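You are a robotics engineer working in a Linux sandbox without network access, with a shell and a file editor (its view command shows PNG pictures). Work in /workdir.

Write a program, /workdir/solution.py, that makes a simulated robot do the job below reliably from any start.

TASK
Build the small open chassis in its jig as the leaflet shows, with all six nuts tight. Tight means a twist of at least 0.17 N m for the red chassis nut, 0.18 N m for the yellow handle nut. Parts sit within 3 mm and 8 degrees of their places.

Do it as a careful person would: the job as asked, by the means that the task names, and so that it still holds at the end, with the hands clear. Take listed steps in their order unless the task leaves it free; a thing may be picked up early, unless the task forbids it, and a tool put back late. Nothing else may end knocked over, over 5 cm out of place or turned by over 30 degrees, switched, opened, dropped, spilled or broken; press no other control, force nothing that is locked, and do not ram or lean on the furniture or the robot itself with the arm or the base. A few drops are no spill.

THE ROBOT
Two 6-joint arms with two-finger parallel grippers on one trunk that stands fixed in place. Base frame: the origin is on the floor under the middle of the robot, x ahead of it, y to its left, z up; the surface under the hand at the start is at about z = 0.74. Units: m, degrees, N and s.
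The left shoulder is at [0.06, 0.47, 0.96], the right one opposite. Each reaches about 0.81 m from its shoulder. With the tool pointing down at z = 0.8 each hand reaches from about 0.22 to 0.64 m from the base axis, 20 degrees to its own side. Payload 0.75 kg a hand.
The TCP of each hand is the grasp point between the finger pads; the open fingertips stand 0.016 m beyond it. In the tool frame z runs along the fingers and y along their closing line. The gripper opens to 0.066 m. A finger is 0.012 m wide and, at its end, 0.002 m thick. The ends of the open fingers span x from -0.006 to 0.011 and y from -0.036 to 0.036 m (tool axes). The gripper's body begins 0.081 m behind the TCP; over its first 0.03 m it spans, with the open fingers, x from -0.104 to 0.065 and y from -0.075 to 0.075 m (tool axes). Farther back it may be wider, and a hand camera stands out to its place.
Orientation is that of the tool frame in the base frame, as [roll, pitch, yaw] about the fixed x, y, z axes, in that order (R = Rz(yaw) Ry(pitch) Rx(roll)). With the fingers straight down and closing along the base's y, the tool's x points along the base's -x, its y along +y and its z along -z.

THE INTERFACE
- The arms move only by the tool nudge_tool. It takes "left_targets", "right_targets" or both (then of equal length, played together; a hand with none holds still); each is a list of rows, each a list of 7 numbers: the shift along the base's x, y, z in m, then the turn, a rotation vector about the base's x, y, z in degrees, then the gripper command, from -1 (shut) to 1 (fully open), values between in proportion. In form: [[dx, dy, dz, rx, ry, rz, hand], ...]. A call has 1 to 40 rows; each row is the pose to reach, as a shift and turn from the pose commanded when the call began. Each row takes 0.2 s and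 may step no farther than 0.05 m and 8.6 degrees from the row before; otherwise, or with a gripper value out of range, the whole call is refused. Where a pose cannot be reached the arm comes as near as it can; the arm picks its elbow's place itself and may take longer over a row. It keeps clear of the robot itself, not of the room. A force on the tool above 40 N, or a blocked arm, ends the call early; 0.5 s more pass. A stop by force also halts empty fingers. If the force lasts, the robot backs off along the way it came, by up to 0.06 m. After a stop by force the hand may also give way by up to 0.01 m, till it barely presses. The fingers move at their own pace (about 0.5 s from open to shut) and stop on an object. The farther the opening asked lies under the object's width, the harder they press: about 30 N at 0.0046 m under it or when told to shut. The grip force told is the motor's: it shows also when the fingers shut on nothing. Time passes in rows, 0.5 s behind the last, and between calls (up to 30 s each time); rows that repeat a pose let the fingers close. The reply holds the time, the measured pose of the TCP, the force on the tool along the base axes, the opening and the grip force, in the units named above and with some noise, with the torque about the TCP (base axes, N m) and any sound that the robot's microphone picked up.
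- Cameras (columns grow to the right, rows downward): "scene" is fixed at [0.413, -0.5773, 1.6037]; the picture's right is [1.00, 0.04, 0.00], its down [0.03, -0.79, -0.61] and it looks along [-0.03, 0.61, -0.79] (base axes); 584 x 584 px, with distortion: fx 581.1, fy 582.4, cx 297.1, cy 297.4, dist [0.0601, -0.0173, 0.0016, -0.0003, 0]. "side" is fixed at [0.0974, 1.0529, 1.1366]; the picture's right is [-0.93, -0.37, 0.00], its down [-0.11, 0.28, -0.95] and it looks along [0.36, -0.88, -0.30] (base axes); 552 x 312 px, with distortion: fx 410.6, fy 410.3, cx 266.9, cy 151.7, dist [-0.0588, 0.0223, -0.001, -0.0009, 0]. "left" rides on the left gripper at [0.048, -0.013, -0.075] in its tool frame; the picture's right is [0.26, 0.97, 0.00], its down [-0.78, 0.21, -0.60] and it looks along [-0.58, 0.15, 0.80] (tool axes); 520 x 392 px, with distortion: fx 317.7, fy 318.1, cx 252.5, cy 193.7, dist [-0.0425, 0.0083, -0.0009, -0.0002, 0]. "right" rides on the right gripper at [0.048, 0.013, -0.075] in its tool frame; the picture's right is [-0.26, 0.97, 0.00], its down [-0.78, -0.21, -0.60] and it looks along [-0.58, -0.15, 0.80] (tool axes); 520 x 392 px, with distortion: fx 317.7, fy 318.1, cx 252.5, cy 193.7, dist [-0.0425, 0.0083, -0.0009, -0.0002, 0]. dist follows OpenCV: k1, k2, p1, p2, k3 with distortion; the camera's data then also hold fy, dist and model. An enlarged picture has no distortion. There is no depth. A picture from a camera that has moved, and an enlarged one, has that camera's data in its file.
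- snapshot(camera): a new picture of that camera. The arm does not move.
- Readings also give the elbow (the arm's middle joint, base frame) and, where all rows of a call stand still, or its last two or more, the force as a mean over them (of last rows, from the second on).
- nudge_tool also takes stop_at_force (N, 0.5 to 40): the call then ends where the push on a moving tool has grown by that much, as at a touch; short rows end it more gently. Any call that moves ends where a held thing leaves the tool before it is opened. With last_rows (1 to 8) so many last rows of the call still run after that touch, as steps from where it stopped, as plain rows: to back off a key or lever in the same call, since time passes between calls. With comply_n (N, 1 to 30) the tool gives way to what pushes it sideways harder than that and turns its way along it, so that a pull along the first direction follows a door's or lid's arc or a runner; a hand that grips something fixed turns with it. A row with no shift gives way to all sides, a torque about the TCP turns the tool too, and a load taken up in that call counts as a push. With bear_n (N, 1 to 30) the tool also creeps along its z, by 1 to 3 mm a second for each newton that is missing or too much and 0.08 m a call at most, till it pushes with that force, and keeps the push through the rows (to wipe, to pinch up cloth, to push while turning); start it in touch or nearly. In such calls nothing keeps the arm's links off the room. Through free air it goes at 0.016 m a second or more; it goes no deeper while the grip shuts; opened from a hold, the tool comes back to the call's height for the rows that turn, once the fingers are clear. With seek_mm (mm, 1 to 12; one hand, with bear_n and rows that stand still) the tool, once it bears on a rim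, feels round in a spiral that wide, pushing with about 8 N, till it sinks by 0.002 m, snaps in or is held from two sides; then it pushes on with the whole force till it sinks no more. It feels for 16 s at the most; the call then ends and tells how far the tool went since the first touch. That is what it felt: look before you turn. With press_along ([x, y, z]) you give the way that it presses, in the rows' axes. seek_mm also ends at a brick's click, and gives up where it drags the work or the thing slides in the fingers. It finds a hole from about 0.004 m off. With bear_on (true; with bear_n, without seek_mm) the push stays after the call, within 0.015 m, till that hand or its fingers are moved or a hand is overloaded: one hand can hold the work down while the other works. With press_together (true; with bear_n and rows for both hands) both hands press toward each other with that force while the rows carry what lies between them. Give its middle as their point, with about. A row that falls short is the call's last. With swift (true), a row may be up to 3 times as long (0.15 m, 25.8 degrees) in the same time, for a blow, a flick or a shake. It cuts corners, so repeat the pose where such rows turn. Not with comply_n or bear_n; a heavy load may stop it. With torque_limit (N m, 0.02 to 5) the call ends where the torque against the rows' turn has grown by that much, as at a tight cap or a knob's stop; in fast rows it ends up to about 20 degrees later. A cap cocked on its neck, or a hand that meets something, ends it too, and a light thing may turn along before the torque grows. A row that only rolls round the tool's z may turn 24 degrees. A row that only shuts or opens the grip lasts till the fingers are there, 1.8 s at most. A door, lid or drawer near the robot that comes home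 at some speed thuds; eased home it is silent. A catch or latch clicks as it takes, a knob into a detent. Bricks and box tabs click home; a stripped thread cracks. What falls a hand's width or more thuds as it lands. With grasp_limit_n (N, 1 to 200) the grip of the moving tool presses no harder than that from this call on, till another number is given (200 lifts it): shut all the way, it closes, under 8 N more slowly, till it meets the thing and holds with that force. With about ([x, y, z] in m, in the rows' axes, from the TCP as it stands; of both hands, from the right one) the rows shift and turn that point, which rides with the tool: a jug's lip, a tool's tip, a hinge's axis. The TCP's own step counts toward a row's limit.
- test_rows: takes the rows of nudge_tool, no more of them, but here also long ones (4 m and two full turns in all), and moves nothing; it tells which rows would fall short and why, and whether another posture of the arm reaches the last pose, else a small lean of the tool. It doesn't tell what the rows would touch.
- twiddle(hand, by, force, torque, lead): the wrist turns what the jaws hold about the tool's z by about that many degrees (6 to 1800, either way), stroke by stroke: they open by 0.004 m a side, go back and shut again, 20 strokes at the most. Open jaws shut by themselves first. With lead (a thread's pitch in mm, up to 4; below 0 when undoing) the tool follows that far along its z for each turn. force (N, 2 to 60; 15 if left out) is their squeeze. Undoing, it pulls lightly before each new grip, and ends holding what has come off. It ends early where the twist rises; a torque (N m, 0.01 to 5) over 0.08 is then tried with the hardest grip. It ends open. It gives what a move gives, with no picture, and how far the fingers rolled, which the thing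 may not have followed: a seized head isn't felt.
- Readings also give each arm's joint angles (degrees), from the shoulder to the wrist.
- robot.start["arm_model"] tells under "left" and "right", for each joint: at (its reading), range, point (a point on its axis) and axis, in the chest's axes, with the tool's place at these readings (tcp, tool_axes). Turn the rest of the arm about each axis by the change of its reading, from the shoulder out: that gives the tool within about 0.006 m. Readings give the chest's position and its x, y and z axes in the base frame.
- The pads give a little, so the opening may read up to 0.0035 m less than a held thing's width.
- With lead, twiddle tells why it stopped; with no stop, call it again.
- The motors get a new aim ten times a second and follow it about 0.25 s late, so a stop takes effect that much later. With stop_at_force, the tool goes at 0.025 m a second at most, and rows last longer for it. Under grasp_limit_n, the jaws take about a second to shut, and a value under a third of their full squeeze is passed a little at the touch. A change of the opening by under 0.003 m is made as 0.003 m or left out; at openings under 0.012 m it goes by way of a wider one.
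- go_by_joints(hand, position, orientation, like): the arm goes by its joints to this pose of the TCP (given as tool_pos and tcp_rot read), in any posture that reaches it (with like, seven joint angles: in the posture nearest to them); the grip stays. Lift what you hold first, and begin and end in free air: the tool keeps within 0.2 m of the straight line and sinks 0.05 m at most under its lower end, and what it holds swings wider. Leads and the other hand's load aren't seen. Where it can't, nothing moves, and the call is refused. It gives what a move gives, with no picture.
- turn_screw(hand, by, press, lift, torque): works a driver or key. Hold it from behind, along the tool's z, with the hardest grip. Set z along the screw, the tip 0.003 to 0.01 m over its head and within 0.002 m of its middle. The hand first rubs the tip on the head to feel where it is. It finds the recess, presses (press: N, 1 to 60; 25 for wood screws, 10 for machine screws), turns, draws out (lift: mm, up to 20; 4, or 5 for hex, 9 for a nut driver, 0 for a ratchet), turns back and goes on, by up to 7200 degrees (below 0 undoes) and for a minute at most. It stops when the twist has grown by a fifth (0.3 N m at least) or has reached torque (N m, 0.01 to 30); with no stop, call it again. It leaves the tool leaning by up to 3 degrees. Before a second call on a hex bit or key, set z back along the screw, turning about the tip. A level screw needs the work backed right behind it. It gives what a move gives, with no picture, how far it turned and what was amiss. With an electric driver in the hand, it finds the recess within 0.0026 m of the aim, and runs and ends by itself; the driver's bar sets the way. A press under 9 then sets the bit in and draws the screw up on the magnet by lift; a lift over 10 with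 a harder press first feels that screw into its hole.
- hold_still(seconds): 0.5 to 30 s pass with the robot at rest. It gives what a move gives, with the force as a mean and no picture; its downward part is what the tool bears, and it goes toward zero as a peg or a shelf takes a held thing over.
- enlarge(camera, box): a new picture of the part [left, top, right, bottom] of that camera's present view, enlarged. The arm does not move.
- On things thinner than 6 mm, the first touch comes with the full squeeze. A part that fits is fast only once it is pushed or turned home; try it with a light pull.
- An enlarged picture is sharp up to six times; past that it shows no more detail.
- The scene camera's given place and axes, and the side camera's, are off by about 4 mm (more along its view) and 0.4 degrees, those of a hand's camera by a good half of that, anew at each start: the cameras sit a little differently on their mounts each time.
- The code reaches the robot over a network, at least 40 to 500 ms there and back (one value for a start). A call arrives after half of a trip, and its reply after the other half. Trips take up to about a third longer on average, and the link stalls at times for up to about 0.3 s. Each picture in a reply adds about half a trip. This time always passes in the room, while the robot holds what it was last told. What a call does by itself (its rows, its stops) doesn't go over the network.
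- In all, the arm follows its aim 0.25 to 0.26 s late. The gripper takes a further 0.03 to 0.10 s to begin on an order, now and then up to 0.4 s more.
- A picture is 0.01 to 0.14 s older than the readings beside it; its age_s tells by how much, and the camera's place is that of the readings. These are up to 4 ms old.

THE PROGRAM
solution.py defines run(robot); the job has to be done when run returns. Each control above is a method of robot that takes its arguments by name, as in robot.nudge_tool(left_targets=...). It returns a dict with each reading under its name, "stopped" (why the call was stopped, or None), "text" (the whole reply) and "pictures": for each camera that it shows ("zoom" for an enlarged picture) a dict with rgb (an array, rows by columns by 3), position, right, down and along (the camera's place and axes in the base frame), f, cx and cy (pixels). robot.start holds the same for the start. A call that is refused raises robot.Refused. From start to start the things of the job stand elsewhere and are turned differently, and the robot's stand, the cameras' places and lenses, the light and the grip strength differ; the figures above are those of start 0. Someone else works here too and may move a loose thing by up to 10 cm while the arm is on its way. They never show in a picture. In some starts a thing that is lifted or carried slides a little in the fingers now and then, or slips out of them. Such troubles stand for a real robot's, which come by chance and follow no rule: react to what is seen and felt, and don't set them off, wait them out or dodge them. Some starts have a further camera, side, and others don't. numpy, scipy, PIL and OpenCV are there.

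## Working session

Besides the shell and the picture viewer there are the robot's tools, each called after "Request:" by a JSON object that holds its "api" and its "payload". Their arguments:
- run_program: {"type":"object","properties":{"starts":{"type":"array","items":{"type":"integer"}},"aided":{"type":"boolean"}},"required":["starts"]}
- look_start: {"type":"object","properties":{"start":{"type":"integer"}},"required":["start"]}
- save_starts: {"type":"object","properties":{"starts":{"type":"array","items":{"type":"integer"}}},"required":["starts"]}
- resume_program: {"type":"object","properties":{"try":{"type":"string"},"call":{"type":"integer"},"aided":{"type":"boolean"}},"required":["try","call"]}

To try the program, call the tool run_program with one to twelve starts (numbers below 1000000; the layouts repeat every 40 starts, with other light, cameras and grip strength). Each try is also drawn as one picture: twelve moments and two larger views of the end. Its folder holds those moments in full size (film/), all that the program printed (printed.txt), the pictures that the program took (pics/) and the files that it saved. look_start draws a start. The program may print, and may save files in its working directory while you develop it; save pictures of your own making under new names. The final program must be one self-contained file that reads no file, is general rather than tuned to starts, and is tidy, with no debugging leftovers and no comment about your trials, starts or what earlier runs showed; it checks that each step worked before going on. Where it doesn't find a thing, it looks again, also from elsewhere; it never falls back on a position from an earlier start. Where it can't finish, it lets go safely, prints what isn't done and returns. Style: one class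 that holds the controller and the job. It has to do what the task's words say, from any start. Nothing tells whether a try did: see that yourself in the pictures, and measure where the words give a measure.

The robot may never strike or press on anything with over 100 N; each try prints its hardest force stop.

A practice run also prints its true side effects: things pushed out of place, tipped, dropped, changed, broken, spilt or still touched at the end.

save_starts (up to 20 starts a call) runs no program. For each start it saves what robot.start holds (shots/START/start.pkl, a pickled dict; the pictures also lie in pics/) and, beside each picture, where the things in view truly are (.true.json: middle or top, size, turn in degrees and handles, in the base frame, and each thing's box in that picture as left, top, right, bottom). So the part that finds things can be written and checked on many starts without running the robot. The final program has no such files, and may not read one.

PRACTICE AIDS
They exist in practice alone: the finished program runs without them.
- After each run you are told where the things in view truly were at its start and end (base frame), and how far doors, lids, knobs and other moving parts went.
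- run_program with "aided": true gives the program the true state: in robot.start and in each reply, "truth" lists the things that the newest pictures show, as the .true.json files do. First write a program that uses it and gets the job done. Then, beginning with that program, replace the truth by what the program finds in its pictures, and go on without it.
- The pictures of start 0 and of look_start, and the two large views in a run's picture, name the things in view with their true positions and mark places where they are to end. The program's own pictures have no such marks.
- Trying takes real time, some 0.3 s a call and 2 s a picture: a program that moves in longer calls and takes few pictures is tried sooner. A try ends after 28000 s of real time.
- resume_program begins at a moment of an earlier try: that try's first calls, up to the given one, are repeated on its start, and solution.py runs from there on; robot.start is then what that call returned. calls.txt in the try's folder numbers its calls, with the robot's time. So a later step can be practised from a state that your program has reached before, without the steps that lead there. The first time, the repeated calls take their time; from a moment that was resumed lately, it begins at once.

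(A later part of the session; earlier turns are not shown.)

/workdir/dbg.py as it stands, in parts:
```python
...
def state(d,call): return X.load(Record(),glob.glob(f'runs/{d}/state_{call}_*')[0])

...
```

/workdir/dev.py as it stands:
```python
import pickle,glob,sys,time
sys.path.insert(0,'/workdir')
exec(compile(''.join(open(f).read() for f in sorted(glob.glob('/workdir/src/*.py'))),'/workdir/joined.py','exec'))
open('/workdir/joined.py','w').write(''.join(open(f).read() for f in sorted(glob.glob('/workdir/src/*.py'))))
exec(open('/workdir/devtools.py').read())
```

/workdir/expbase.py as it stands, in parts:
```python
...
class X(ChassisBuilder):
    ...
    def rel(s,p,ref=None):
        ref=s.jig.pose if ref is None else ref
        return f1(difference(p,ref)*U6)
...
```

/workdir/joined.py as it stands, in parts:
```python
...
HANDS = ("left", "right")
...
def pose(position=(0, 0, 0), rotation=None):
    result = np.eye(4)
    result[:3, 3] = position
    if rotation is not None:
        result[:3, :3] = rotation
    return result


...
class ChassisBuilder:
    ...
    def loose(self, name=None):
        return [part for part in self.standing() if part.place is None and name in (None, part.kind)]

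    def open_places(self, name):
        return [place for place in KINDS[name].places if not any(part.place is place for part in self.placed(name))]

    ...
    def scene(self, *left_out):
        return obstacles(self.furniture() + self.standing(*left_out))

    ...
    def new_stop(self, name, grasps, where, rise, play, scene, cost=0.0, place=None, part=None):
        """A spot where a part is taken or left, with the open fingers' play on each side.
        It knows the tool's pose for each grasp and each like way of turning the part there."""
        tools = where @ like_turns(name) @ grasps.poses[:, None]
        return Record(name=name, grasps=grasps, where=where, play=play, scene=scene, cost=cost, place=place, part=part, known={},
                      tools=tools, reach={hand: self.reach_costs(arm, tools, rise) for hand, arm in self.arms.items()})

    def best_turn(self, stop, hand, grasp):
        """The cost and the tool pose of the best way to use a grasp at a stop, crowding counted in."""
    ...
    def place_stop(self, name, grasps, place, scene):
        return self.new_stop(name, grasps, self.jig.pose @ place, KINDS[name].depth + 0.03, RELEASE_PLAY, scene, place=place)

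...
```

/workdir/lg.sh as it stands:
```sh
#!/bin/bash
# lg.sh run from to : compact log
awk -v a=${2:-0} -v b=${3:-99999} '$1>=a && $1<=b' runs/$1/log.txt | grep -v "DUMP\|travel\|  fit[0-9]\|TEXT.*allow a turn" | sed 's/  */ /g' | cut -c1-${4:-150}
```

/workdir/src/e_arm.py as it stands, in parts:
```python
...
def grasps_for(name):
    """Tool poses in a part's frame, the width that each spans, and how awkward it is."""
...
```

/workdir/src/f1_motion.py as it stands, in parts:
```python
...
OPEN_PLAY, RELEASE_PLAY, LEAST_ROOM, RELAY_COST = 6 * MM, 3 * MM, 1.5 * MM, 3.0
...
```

View /tmp/v.png

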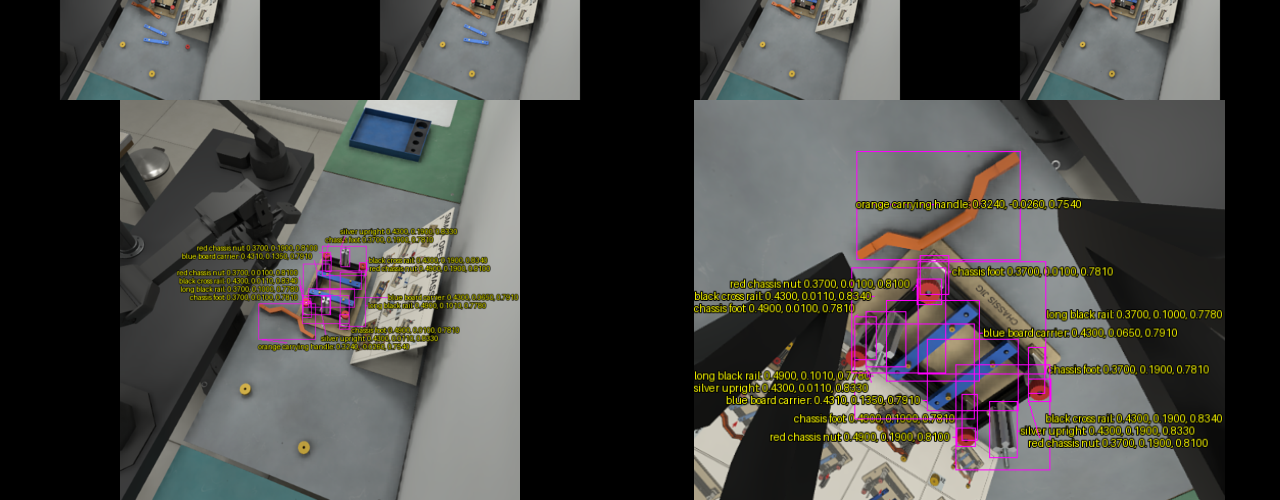

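```bash
cd /workdir && cat src/d_vision.py src/d_vision2.py
```

```text
# ---------------------------------------------------------------- looking at edges
# A view is a picture with a pinhole lens; its eye holds the camera's pose (x right, y down, z ahead),
# and its screens are the parts of the robot as they stood when it was taken.

def project(view, points):
    local = apply(inverse(view.eye.pose), points)
    depth = np.maximum(local[..., 2], 1e-3)
    return local[..., :2] / depth[..., None] * view.f + view.centre, depth


def in_picture(view, pixels, border=0):
    size = np.array(view.rgb.shape[1::-1])
    return ((pixels >= border) & (pixels <= size - 1 - border)).all(-1)


def world_solids(bodies):
    """Planes, middles and sizes of the bodies' solids; a body's blur is how much larger it is taken to be."""
    planes, middles, reaches = [], [], []
    for body in bodies:
        normals = body.shape.planes[..., :3] @ body.pose[:3, :3].T
        grow = getattr(body, "blur", -0.3 * MM)
        planes.append(np.dstack([normals, body.shape.planes[..., 3] + normals @ body.pose[:3, 3] + grow]))
        middles.append(apply(body.pose, body.shape.middles))
        reaches.append(body.shape.reaches + 2 * max(grow, 0))
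    return np.vstack(planes), np.vstack(middles), np.concatenate(reaches)


def hidden(points, origin, solids):
    """Which points a solid hides from the origin; one that holds the origin hides nothing."""
    planes, middles, reaches = solids
    rays = points - origin
    length = norm(rays)
    ahead = unit(rays) @ (middles - origin).T
    near = (norm(middles - origin) ** 2 - ahead ** 2 < reaches ** 2) & (ahead > -reaches)
    ray, solid = np.nonzero(near & (ahead - reaches < length[:, None]))
    rate = np.einsum("nkj,nj->nk", planes[solid, :, :3], rays[ray])
    rate[np.abs(rate) < 1e-12] = 1e-12
    share = (planes[..., 3] - planes[..., :3] @ origin)[solid] / rate
    enter = np.where(rate < 0, share, 0).max(1)
    leave = np.where(rate > 0, share, 1).min(1)
    result = np.zeros(len(points), bool)
    result[ray[(enter > 0) & (enter < np.minimum(leave, 1))]] = True
    return result


def outline_points(shape, origin, pick):
    """Where the picked edge samples show from an origin in the shape's frame, and to which side their paint lies."""
    point, tangent, face1, face2 = shape.point[pick], shape.tangent[pick], shape.face1[pick], shape.face2[pick]
    radius, side = shape.radius[pick], shape.side[pick]
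    sight = unit(origin - point)
    facing1, facing2 = (sight * face1).sum(1), (sight * face2).sum(1)
    across = unit(np.cross(tangent, sight))
    mark = (face1 * face2).sum(1) > 0.9999
    middle = unit(face1 + face2)
    outward = across * np.where(side != 0, side, np.where(mark, 1, np.sign((across * middle).sum(1))))[:, None]
    crease = (np.minimum(facing1, facing2) > 0) & ~mark
    shown = (np.maximum(facing1, facing2) > np.where(mark, 0.15, 0.03)) | (side != 0)
    point = point + radius[:, None] * np.where(crease[:, None], middle, outward)
    weight = shape.weight[pick] * np.where(crease & (radius > 0.5 * MM), 0.15, 1.0)
    weight = weight * np.where(crease & (shape.paint[pick] == BLACK), 0.2, 1.0)
    return point, outward, shown, crease, weight


def visible_samples(view, body, solids, spacing=3.0):
    """The body's edge samples that the view should show, thinned to about one in so many pixels."""
    shape, origin = body.shape, view.eye.pose[:3, 3]
    scale = view.f * MM / max(norm(origin - body.pose[:3, 3]), 0.05)
    share = min(1.0, scale / spacing)
    pick = np.nonzero((np.arange(len(shape.point)) * 0.618034) % 1 < share)[0]
    local, outward, shown, crease, weight = outline_points(shape, apply(inverse(body.pose), origin), pick)
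    world = apply(body.pose, local)
    pixels, depth = project(view, world)
    keep = np.nonzero(shown & (depth > 0.02) & in_picture(view, pixels, 4))[0]
    if solids is not None and len(keep):
        keep = keep[~hidden(world[keep], origin, solids)]
    ahead = project(view, world[keep] + 0.1 * MM * shape.tangent[pick[keep]] @ body.pose[:3, :3].T)[0]
    aside = project(view, world[keep] + 0.1 * MM * outward[keep] @ body.pose[:3, :3].T)[0]
    run = unit(ahead - pixels[keep])
    normal = np.c_[run[:, 1], -run[:, 0]]
    normal *= np.where(((aside - pixels[keep]) * normal).sum(1) < 0, -1, 1)[:, None]
    return Record(view=view, body=body, pick=pick[keep], local=local[keep], pixels=pixels[keep], normal=normal,
                  paint=shape.paint[pick[keep]], crease=crease[keep], weight=weight[keep], scale=view.f / depth[keep])


def paint_match(paint, rgb):
    """How well colours (0 to 255, last axis) fit a paint, from 0 to 1."""
    r, g, b = np.moveaxis(rgb + 8.0, -1, 0)
    if paint == RED:
        value = np.minimum(r / g - 1.5, (b / g - 0.68) * 4)
    elif paint == YELLOW:
        value = np.minimum(g / b - 1.55, (g / r - 0.62) * 5)
    elif paint == BLUE:
        value = b / r - 1.45
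    elif paint == ORANGE:
        value = np.minimum(np.minimum(r / g - 1.3, g / b - 1.05), (0.7 - g / r) * 5) * 1.5
    elif paint == WOOD:
        value = np.minimum((r / b - 1.1) * 3, np.minimum((g / r - 0.72) * 5, 2.2 - r / b))
    elif paint == BLACK:
        value = (75 - np.maximum(np.maximum(r, g), b)) / 60
    else:
        return np.ones(rgb.shape[:-1], np.float32)
    return np.clip(value / 0.35, 0, 1)


def find_steps(samples, reach, count=4):
    """Searches across each sample for steps in colour; adds their offsets (pixels) and their merits."""
    half = int(np.ceil(reach)) + 3
    offsets = np.arange(-half, half + 1)
    spots = (samples.pixels[:, None] + offsets[:, None] * samples.normal[:, None]).astype(np.float32)
    run = samples.normal[:, None, ::-1].astype(np.float32) * np.float32([1.2, -1.2])
    colour = sum(cv2.remap(samples.view.smooth, spots + k * run, None, cv2.INTER_LINEAR, borderMode=cv2.BORDER_REPLICATE)
                 for k in (-1, 0, 1)) / 3
    slope = norm(colour[:, 2:] - colour[:, :-2])
    before, middle, after = slope[:, 1:-3], slope[:, 2:-2], slope[:, 3:-1]
    inner, outer = colour[:, 1:-5], colour[:, 5:-1]
    contrast = np.maximum(middle - samples.view.grain, 0) / (25 + colour[:, 3:-3].mean(-1))
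    merit = contrast ** 2 / (contrast ** 2 + 0.1 ** 2) * (middle >= before) * (middle > after)
    for paint in np.unique(samples.paint[samples.paint != ANY]):
        rows = samples.paint == paint
        inside, outside = inner[rows], outer[rows]
        if paint == DARKER:
            fit = inside.sum(-1) < outside.sum(-1)
        else:
            beyond = paint_match(paint, outside)
            if paint == BLACK:
                beyond = inside.sum(-1) > outside.sum(-1)
            fit = paint_match(paint, inside) * np.where(samples.crease[rows, None], beyond, 1 - 0.7 * beyond)
        merit[rows] *= 0.03 + 0.97 * fit
    place = offsets[3:-3] + np.clip(0.5 * (after - before) / np.maximum(2 * middle - before - after, 1e-6), -0.5, 0.5)
    best = np.argsort(-merit, axis=1)[:, :count]
    samples.offset = np.take_along_axis(place, best, 1)
    samples.merit = np.take_along_axis(merit, best, 1)


def match_steps(samples, spread):
    """Soft match of samples to their steps: misfit (pixels), trust in it, and the samples' world points."""
    world = apply(samples.body.pose, samples.local)
    slid = ((project(samples.view, world)[0] - samples.pixels) * samples.normal).sum(1)
    gaps = samples.offset - slid[:, None]
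    odds = samples.merit * np.exp(-0.5 * (gaps / spread[:, None]) ** 2)
    total = odds.sum(1)
    return (odds * gaps).sum(1) / (total + 1e-12), total / (total + 0.2), world


def fit_edges(views, bodies, priors, others=(), start=3 * MM, spacing=3.0):
    """Moves bodies and eyes till the bodies' edges lie on those in the views.

    priors: (thing, expected pose, its covariance) for each body or eye that may move; others only hide things.
    Leaves on each of these its covariance, and on each body the share and number of samples that were found."""
    slot = {id(thing): 6 * k for k, (thing, _, _) in enumerate(priors)}
    width = start
    while True:
        last = width < 0.3 * MM
        screens = [world_solids([*bodies, *others, *view.screens]) for view in views]
        sets = [visible_samples(view, body, solids, spacing if width < 1.5 * MM else 2 * spacing)
                for view, solids in zip(views, screens) for body in bodies]
        sets = [s for s in sets if len(s.pick)]
        for samples in sets:
            find_steps(samples, np.clip(2.5 * width * samples.scale.mean(), 3, 70))
        for shrink in (1.0, 0.85, 0.7, 0.6, 0.5):
            matrix, vector = np.zeros((6 * len(priors),) * 2), np.zeros(6 * len(priors))
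            for thing, expected, covariance in priors:
                span = slice(slot[id(thing)], slot[id(thing)] + 6)
                matrix[span, span] = np.linalg.inv(covariance)
                vector[span] = matrix[span, span] @ difference(expected, thing.pose)
            for samples in sets:
                spread = np.maximum(width * shrink * samples.scale, 0.8)
                samples.misfit, samples.trust, world = match_steps(samples, spread)
                eye = samples.view.eye
                tilt = (samples.normal * (samples.pixels - samples.view.centre)).sum(1) / samples.view.f
                push = (np.c_[samples.normal, -tilt] * samples.scale[:, None]) @ eye.pose[:3, :3].T
                free = [(thing, sign) for thing, sign in ((samples.body, 1), (eye, -1)) if id(thing) in slot]
                if not free:
                    continue
                rows = np.hstack([sign * np.c_[push, np.cross(world - thing.pose[:3, 3], push)] for thing, sign in free])
                index = np.concatenate([slot[id(thing)] + np.arange(6) for thing, _ in free])
                weight = samples.weight * samples.trust / (spread ** 2 + (0.25 * MM * samples.scale) ** 2)
                matrix[np.ix_(index, index)] += rows.T @ (rows * weight[:, None])
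                vector[index] += rows.T @ (weight * samples.misfit)
            step = np.linalg.solve(matrix, vector)
            for thing, _, _ in priors:
                thing.pose = moved(thing.pose, step[slot[id(thing)]:slot[id(thing)] + 6])
        if last:
            break
        width *= 0.5
    covariance = np.linalg.inv(matrix)
    for thing, _, _ in priors:
        span = slice(slot[id(thing)], slot[id(thing)] + 6)
        thing.covariance = covariance[span, span]
    for thing in [*bodies, *(v.eye for v in views)]:
        own = [s for s in sets if thing is s.body or thing is s.view.eye]
        thing.seen = sum((s.weight * s.trust).sum() for s in own)
        thing.match = thing.seen / (sum(s.weight.sum() for s in own) + 5)
    return sets


def make_view(picture, eye, screens):
    rgb = np.ascontiguousarray(picture["rgb"][..., :3])
    smooth = cv2.GaussianBlur(rgb.astype(np.float32), (0, 0), 0.7)
    grain = 1.2 * np.median(norm(smooth[::4, 2::2] - smooth[::4, :-2:2]))
    return Record(rgb=rgb, smooth=smooth, grain=grain, eye=eye, screens=screens, f=picture["f"],
                  centre=np.array([picture["cx"], picture["cy"]]))


def camera_pose(picture):
    axes = np.array([picture["right"], picture["down"], picture["along"]], float).T
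    return pose(picture["position"], Rotation.from_matrix(axes).as_matrix())


def aim_roughly(view, body, span):
    """Turns the view's eye by the picture shift, up to span at the body, that lays most of its edges on edges."""
    samples = visible_samples(view, body, None, 4)
    if len(samples.pick) < 10:
        return
    reach = int(span * samples.scale.mean())
    slopes = cv2.Sobel(view.smooth, -1, 1, 0), cv2.Sobel(view.smooth, -1, 0, 1)
    sector = np.round(np.arctan2(samples.normal[:, 1], samples.normal[:, 0]) / np.pi * 8).astype(int) % 8
    votes = np.zeros((2 * reach + 1,) * 2, np.float32)
    for k in range(8):
        edges = np.pad(cv2.GaussianBlur(edge_strength(view.smooth, slopes, k * np.pi / 8), (0, 0), 2.0), reach)
        for (u, v), weight in zip(samples.pixels[sector == k].round().astype(int), samples.weight[sector == k]):
            votes += weight * edges[v:v + 2 * reach + 1, u:u + 2 * reach + 1]
    down, right = (np.array(np.unravel_index(votes.argmax(), votes.shape)) - reach) / view.f
    view.eye.pose = moved(view.eye.pose, np.r_[0, 0, 0, view.eye.pose[:3, :3] @ [down, -right, 0]])


def edge_strength(image, slopes, angle):
    """From 0 to 1, how clearly the image steps along the given direction."""
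    c, s = np.float32(np.cos(angle)), np.float32(np.sin(angle))
    along, across = norm(slopes[0] * c + slopes[1] * s), norm(slopes[1] * c - slopes[0] * s)
    contrast = np.maximum(along - across, 0) / (25 + image.mean(-1))
    return contrast / (contrast + 0.5)


def plan_view(view, height, xs, ys):
    """The view laid flat on a level plane; rows run along xs, columns along ys. Also tells which cells it holds."""
    points = np.stack(np.broadcast_arrays(xs[:, None], ys[None], height), -1)
    pixels, depth = project(view, points)
    image = cv2.remap(view.smooth, pixels.astype(np.float32), None, cv2.INTER_LINEAR, borderMode=cv2.BORDER_REPLICATE)
    return image, in_picture(view, pixels) & (depth > 0.02)


def box_corners(body):
    return apply(body.pose, list(itertools.product(*zip(body.shape.low, body.shape.high))))


def on_table(shift, turn, height=1e-5, tilt=1e-5):
    """The covariance of a pose that is free mainly in the table's plane."""
    return np.diag([shift, shift, height, tilt, tilt, turn]) ** 2


def in_space(shift, turn):
    return on_table(shift, turn, shift, turn)


# ---------------------------------------------------------------- searching for parts

def search_maps(view, scale):
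    """Sharp and blunt maps of the view's edges in eight directions, maps of its paints, and hints where to search."""
    def widened(image, size):
        size = 2 * max(1, int(round(size * scale))) + 1
        return cv2.dilate(image.astype(np.float32), cv2.getStructuringElement(cv2.MORPH_ELLIPSE, (size, size)))
    slopes = cv2.Sobel(view.smooth, -1, 1, 0), cv2.Sobel(view.smooth, -1, 0, 1)
    edges = np.array([edge_strength(view.smooth, slopes, k * np.pi / 8) for k in range(8)])
    paints = np.array([paint_match(paint, view.smooth) for paint in range(8)], np.float32)
    hints = [widened(paint, 3 * MM) > 0.5 for paint in paints]
    busy = cv2.GaussianBlur(edges.max(0), (0, 0), 8 * MM * scale)
    hints[ANY] = busy > 0.07 + np.percentile(busy, 15)
    return Record(sharp=np.array([cv2.GaussianBlur(e, (0, 0), 0.4 * MM * scale) for e in edges]), paints=paints, hints=hints,
                  blunt=np.array([cv2.GaussianBlur(widened(e, MM), (0, 0), 0.7 * MM * scale) for e in edges]))


def boundless(view):
    """The same view as if its picture had no border."""
    return Record(eye=view.eye, f=view.f, centre=view.centre + 5000, rgb=np.broadcast_to(0, (10000, 10000)))


def template_scores(view, edges, paints, body, shifts):
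    """How well the body's edges and paints fit maps of the view, for each shift of it."""
    scale = view.f * MM / norm(view.eye.pose[:3, 3] - body.pose[:3, 3])
    samples = visible_samples(boundless(view), body, world_solids([body]), scale * len(body.shape.point) / 200)
    height, width = view.rgb.shape[:2]
    local = apply(inverse(view.eye.pose) @ body.pose, samples.local).T.astype(np.float32)
    x, y, z = local[:, None] + (shifts @ view.eye.pose[:3, :3]).T.astype(np.float32)[..., None]
    u, v = (a / z * np.float32(view.f) + np.float32(centre + 0.5) for a, centre in zip((x, y), view.centre))
    inside = (u > 8) & (u < width - 8) & (v > 8) & (v < height - 8)
    index = np.where(inside, v.astype(np.int32) * width + u.astype(np.int32), 8 * width + 8)
    sector = np.round(np.arctan2(samples.normal[:, 1], samples.normal[:, 0]) / np.pi * 8).astype(int) % 8
    inward = np.round(-samples.normal * min(2.5 * scale, 7)).astype(int) @ [1, width]
    paint = paints.take(index + (samples.paint * height * width + inward))
    fits = edges.take(index + sector * height * width) * (0.1 + 0.9 * paint) * inside
    return fits @ samples.weight / (samples.weight.sum() + 2)


def level_grid(xs, ys):
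    x, y = np.meshgrid(xs, ys)
    return np.c_[x.ravel(), y.ravel(), np.zeros(x.size)]


def yaw_step(part):
    """The turn about its core that moves a part's far end by a millimetre."""
    return MM / norm((apply(part.pose, part.shape.cloud) - core_of(part))[:, :2]).max()


def snap(view, maps, part, span, swing):
    """Shifts a part by up to span and turns it till its end has moved by up to swing, to where it fits the view best."""
    steps, centre, options = np.arange(-span, span + MM / 2, MM), pose(core_of(part)), []
    shifts = level_grid(steps, steps)
    for yaw in np.arange(-swing, swing + MM / 2, 1.5 * MM) / MM * yaw_step(part):
        turned = centre @ pose(rotation=rot_z(yaw)) @ inverse(centre) @ part.pose
        scores = template_scores(view, maps.sharp, maps.paints, new_body(part.kind, turned), shifts)
        options.append((scores.max(), pose(shifts[scores.argmax()]) @ turned))
    part.pose = max(options, key=lambda option: option[0])[1]


def search(view, maps, name, rest, spots, solids, count):
    """The likeliest poses of a part that lies in a resting pose with its core over one of the spots."""
    cores = spots + apply(rest.pose, KINDS[name].core)
    pixels = project(view, cores)[0]
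    keep = np.nonzero(in_picture(view, pixels, 4))[0]
    keep = keep[maps.hints[KINDS[name].paint][tuple(pixels[keep, ::-1].astype(int).T)]]
    spots = spots[keep[~hidden(cores[keep], view.eye.pose[:3, 3], solids)]]
    yaws = np.arange(0, 2 * np.pi / rest.turns, 3.5 * yaw_step(new_body(name, rest.pose)))
    scores, tiles = np.zeros((len(spots), len(yaws))), np.floor(spots[:, :2] / 0.11) @ [1, 100]
    for tile in np.unique(tiles):
        middle = spots[tiles == tile].mean(0)
        for k, yaw in enumerate(yaws):
            body = new_body(name, pose(middle, rot_z(yaw)) @ rest.pose)
            scores[tiles == tile, k] = template_scores(view, maps.blunt, maps.paints, body, spots[tiles == tile] - middle)
    found, best = [], scores.max(1)
    while len(found) < count and best.max(initial=0) > 0.33:
        k = best.argmax()
        found.append(new_body(name, pose(spots[k], rot_z(yaws[scores[k].argmax()])) @ rest.pose))
        snap(view, maps, found[-1], 12 * MM, 10.5 * MM)
        best[norm(spots - spots[k]) < 0.018] = 0
    return found


def agreement(views, part, others, doubt=2 * MM):
    """How well a part matches in all the views that should show it, each of which may be a little off."""
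    seen, weight = 0.0, 10.0
    for view in views:
        if in_picture(view, project(view, box_corners(part))[0]).any():
            twin = new_body(part.kind, part.pose)
            sets = fit_edges([view], [twin], [(twin, part.pose, on_table(doubt, 1.5 * DEG))], others, doubt)
            seen, weight = seen + twin.seen, weight + sum(samples.weight.sum() for samples in sets)
    return seen / weight
```

```bash
cd /workdir && cat > /tmp/t1.py <<'EOF'
from dbg import *
s=state('027_start56',1064); s.save=False
print(s.jig.pose[:3,3],[(p.kind,s.rel(p.pose)) for p in s.loose()])
name='red'; g=grasps_for(name)
for p in s.loose(name):
    src=s.new_stop(name,g,p.pose,0.1,OPEN_PLAY,s.scene(p),part=p)
    for h in HANDS: print(h,[round(float(s.best_turn(src,h,k)[0]),1) for k in range(len(g.poses))], np.round(src.reach[h].min(1),1))
for pl in s.open_places(name):
    t=s.place_stop(name,g,pl,s.scene()); print(pl[:3,3])
    for h in HANDS: print(h,[round(float(s.best_turn(t,h,k)[0]),1) for k in range(len(g.poses))], np.round(t.reach[h].min(1),1))
EOF
OMP_NUM_THREADS=1 PYTHONPATH=. python3 /tmp/t1.py; grep -n "SETBACK" runs/027_start56/log.txt | head -3 | cut -c1-200; ./lg.sh 027_start56 1000 1036 | tail -12
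```

```text
299: 854  1353s SETBACK RuntimeError("the hand's camera does not see the red nut") < next_step:2178 next_step:2026 pick:2140 pick:1759 locate:1704
365:1032  1646s SETBACK RuntimeError('no hand can get at a red nut') < next_step:2178 next_step:2024 plan:2137 plan:1586
371:1040  1672s SETBACK RuntimeError('no hand can get at a red nut') < next_step:2178 next_step:2024 plan:2137 plan:1586
1025 1641s felt 21.5/5 21.5/-1 21.5/4 21.5/9 21.5/11 21.5/7 21.5/8 21.5/-1 21.5/6 21.5/9 21.5/6 21.5/4 21.5/0 21.5/4 21.5/0 21.5/-1 21.5/-1 21.5/4 21.
1025 1641s PULLED True
1031 1644s measured red [-0.1 -0.0 0.3 0.1 -0.1 -5.9] F [0.0 -0.5 -6.6] gap 31.4
1031 1644s TIGHT red [60.0 89.9 62.9 0.0 -0.2 114.1]
1032 1646s SETBACK RuntimeError('no hand can get at a red nut') < next_step:2178 next_step:2024 plan:2137 plan:1586Traceback (most recent call last):
  File "/tmp/t1.py", line 1, in <module>
    from dbg import *
  File "/workdir/dbg.py", line 1, in <module>
    from dev import *
  File "/workdir/dev.py", line 3, in <module>
    exec(compile(''.join(open(f).read() for f in sorted(glob.glob('/workdir/src/*.py'))),'/workdir/joined.py','exec'))
    ~~~~^^^^^^^^^^^^^^^^^^^^^^^^^^^^^^^^^^^^^^^^^^^^^^^^^^^^^^^^^^^^^^^^^^^^^^^^^^^^^^^^^^^^^^^^^^^^^^^^^^^^^^^^^^^^^^
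  File "/workdir/joined.py", line 6, in <module>
    import cv2
ModuleNotFoundError: No module named 'cv2'
```

```bash
cd /workdir && echo $PYTHONPATH; cp /tmp/t1.py t1.py; OMP_NUM_THREADS=1 python3 t1.py;  ./lg.sh 027_start56 845 865 400 | tail -12; grep -n "def play" -A10 src/f1_motion.py
```

```text
[0.42 0.11 0.74] [('carrier', '[50.9 -304.5 0.0 0.0 -0.0 4.3]'), ('carrier', '[6.6 -234.1 0.0 0.0 -0.0 3.5]'), ('handle', '[-25.5 -156.3 0.0 0.0 -0.0 165.9]'), ('upright', '[-172.1 415.1 0.0 0.0 -0.0 70.0]'), ('upright', '[-52.3 423.0 0.0 0.0 -0.0 28.1]'), ('yellow', '[53.8 -453.1 -0.0 -0.0 -0.0 -23.1]'), ('yellow', '[-112.2 -350.5 0.0 0.0 -0.0 12.9]'), ('red', '[-102.6 -176.0 14.7 179.4 5.3 0.4]')]
left [inf, inf, inf, inf, inf, inf, inf, inf, inf, inf, inf, inf, inf, inf, inf, inf, inf, inf, inf, inf] [inf inf inf inf inf inf inf inf inf inf inf inf inf inf inf inf inf inf inf inf]
right [inf, inf, inf, inf, inf, inf, inf, inf, inf, inf, inf, inf, inf, inf, inf, inf, inf, inf, inf, inf] [inf inf inf inf inf inf inf inf inf inf inf inf inf inf inf inf inf inf inf inf]
[-0.06  0.09  0.06]
left [0.2, 0.2, 0.2, 0.1, 0.1, 0.1, 0.1, 0.1, 0.1, 0.1, 0.1, 0.1, 0.1, 0.1, 0.3, 0.4, 0.6, 0.7, 0.7, 0.7] [0.  0.  0.  0.  0.  0.  0.  0.  0.  0.  0.  0.  0.  0.  0.1 0.3 0.4 0.5 0.5 0.6]
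right [4.0, inf, inf, inf, inf, inf, inf, inf, inf, inf, inf, inf, inf, inf, inf, inf, 4.5, 0.9, 0.2, 0.3] [3.9 inf inf inf inf inf inf inf inf inf inf inf inf inf inf inf 4.3 0.7 0.  0.1]
 846 1338s measured red [-0.4 0.0 0.1 0.3 0.1 4.5] F [0.0 -1.1 -6.7] gap 31.4
 846 1338s TIGHT red [-60.5 -89.9 62.7 0.3 0.2 -25.5]
 847 1339s PLAN red left cost 2.7 w 24.0 tip [0.0 0.0 9.2] lean 40 from [-98.7 -282.4 0.0 0.0 -0.0 21.6] to [60.1 89.9 62.5 0.0 0.0 0.0] 0.0s
 854 1353s SETBACK RuntimeError("the hand's camera does not see the red nut") < next_step:2178 next_step:2026 pick:2140 pick:1759 locate:1704
 863 1380s SURVEY [325.0 -170.8 749.0] missing {} 8s
 863 1380s carrier[50.9 -304.5 0.0 0.0] carrier[6.6 -234.1 0.0 0.0] handle[-25.5 -156.3 0.0 0.0] upright[-172.1 415.1 0.0 0.0] upright[-52.3 423.0 0.0 0.0] yellow[53.8 -453.1 -0.0 0.0] yellow[-112.2 -350.5 0.0 0.0] red[270.3 -276.4 -0.0 0.0] foot*[60.3 -90.3 8.2 0.0] foot*[-60.3 -89.9 8.2 0.0] foot*[59.3 91.4 8.2 0.0] foot*[-60.1 90.8 8.2 0.0] long*[62.3 0.7 22.6 0.0] long*[-60.4 -0.2 22.5 0.0] cr
 864 1388s PLAN red right cost 3.0 w 24.0 tip [0.0 0.0 9.5] lean 45 from [270.3 -276.4 -0.0 0.0 -0.0 36.1] to [-130.0 40.1 0.0 0.0 0.0 0.0] relay 3.9s
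136:    def play(self, arm, aims, **options):
137-        """Gives the motors these aims, a row each. Rows count to 0.1 mm only, which must not add up from call to call."""
138-        for first in range(0, len(aims), 40):
139-            shifts = [difference(forward(aim), arm.commanded) for aim in aims[first:first + 40]]
140-            rows = np.array([np.r_[shift[:3].round(4), (shift[3:] / DEG).round(2), arm.grip] for shift in shifts])
141-            arm.aim, arm.sure = aims[first + len(rows) - 1], False
142-            arm.commanded = moved(arm.commanded, np.r_[rows[-1, :3], rows[-1, 3:6] * DEG])
143-            reply = self.call("nudge_tool", **{arm.hand + "_targets": rows.tolist()}, **options)
144-            arm.sure = "out of reach" not in reply["text"]
145-
146-    def follow(self, arm, path, slack=1.0, learn=0.0, swift=False):
```

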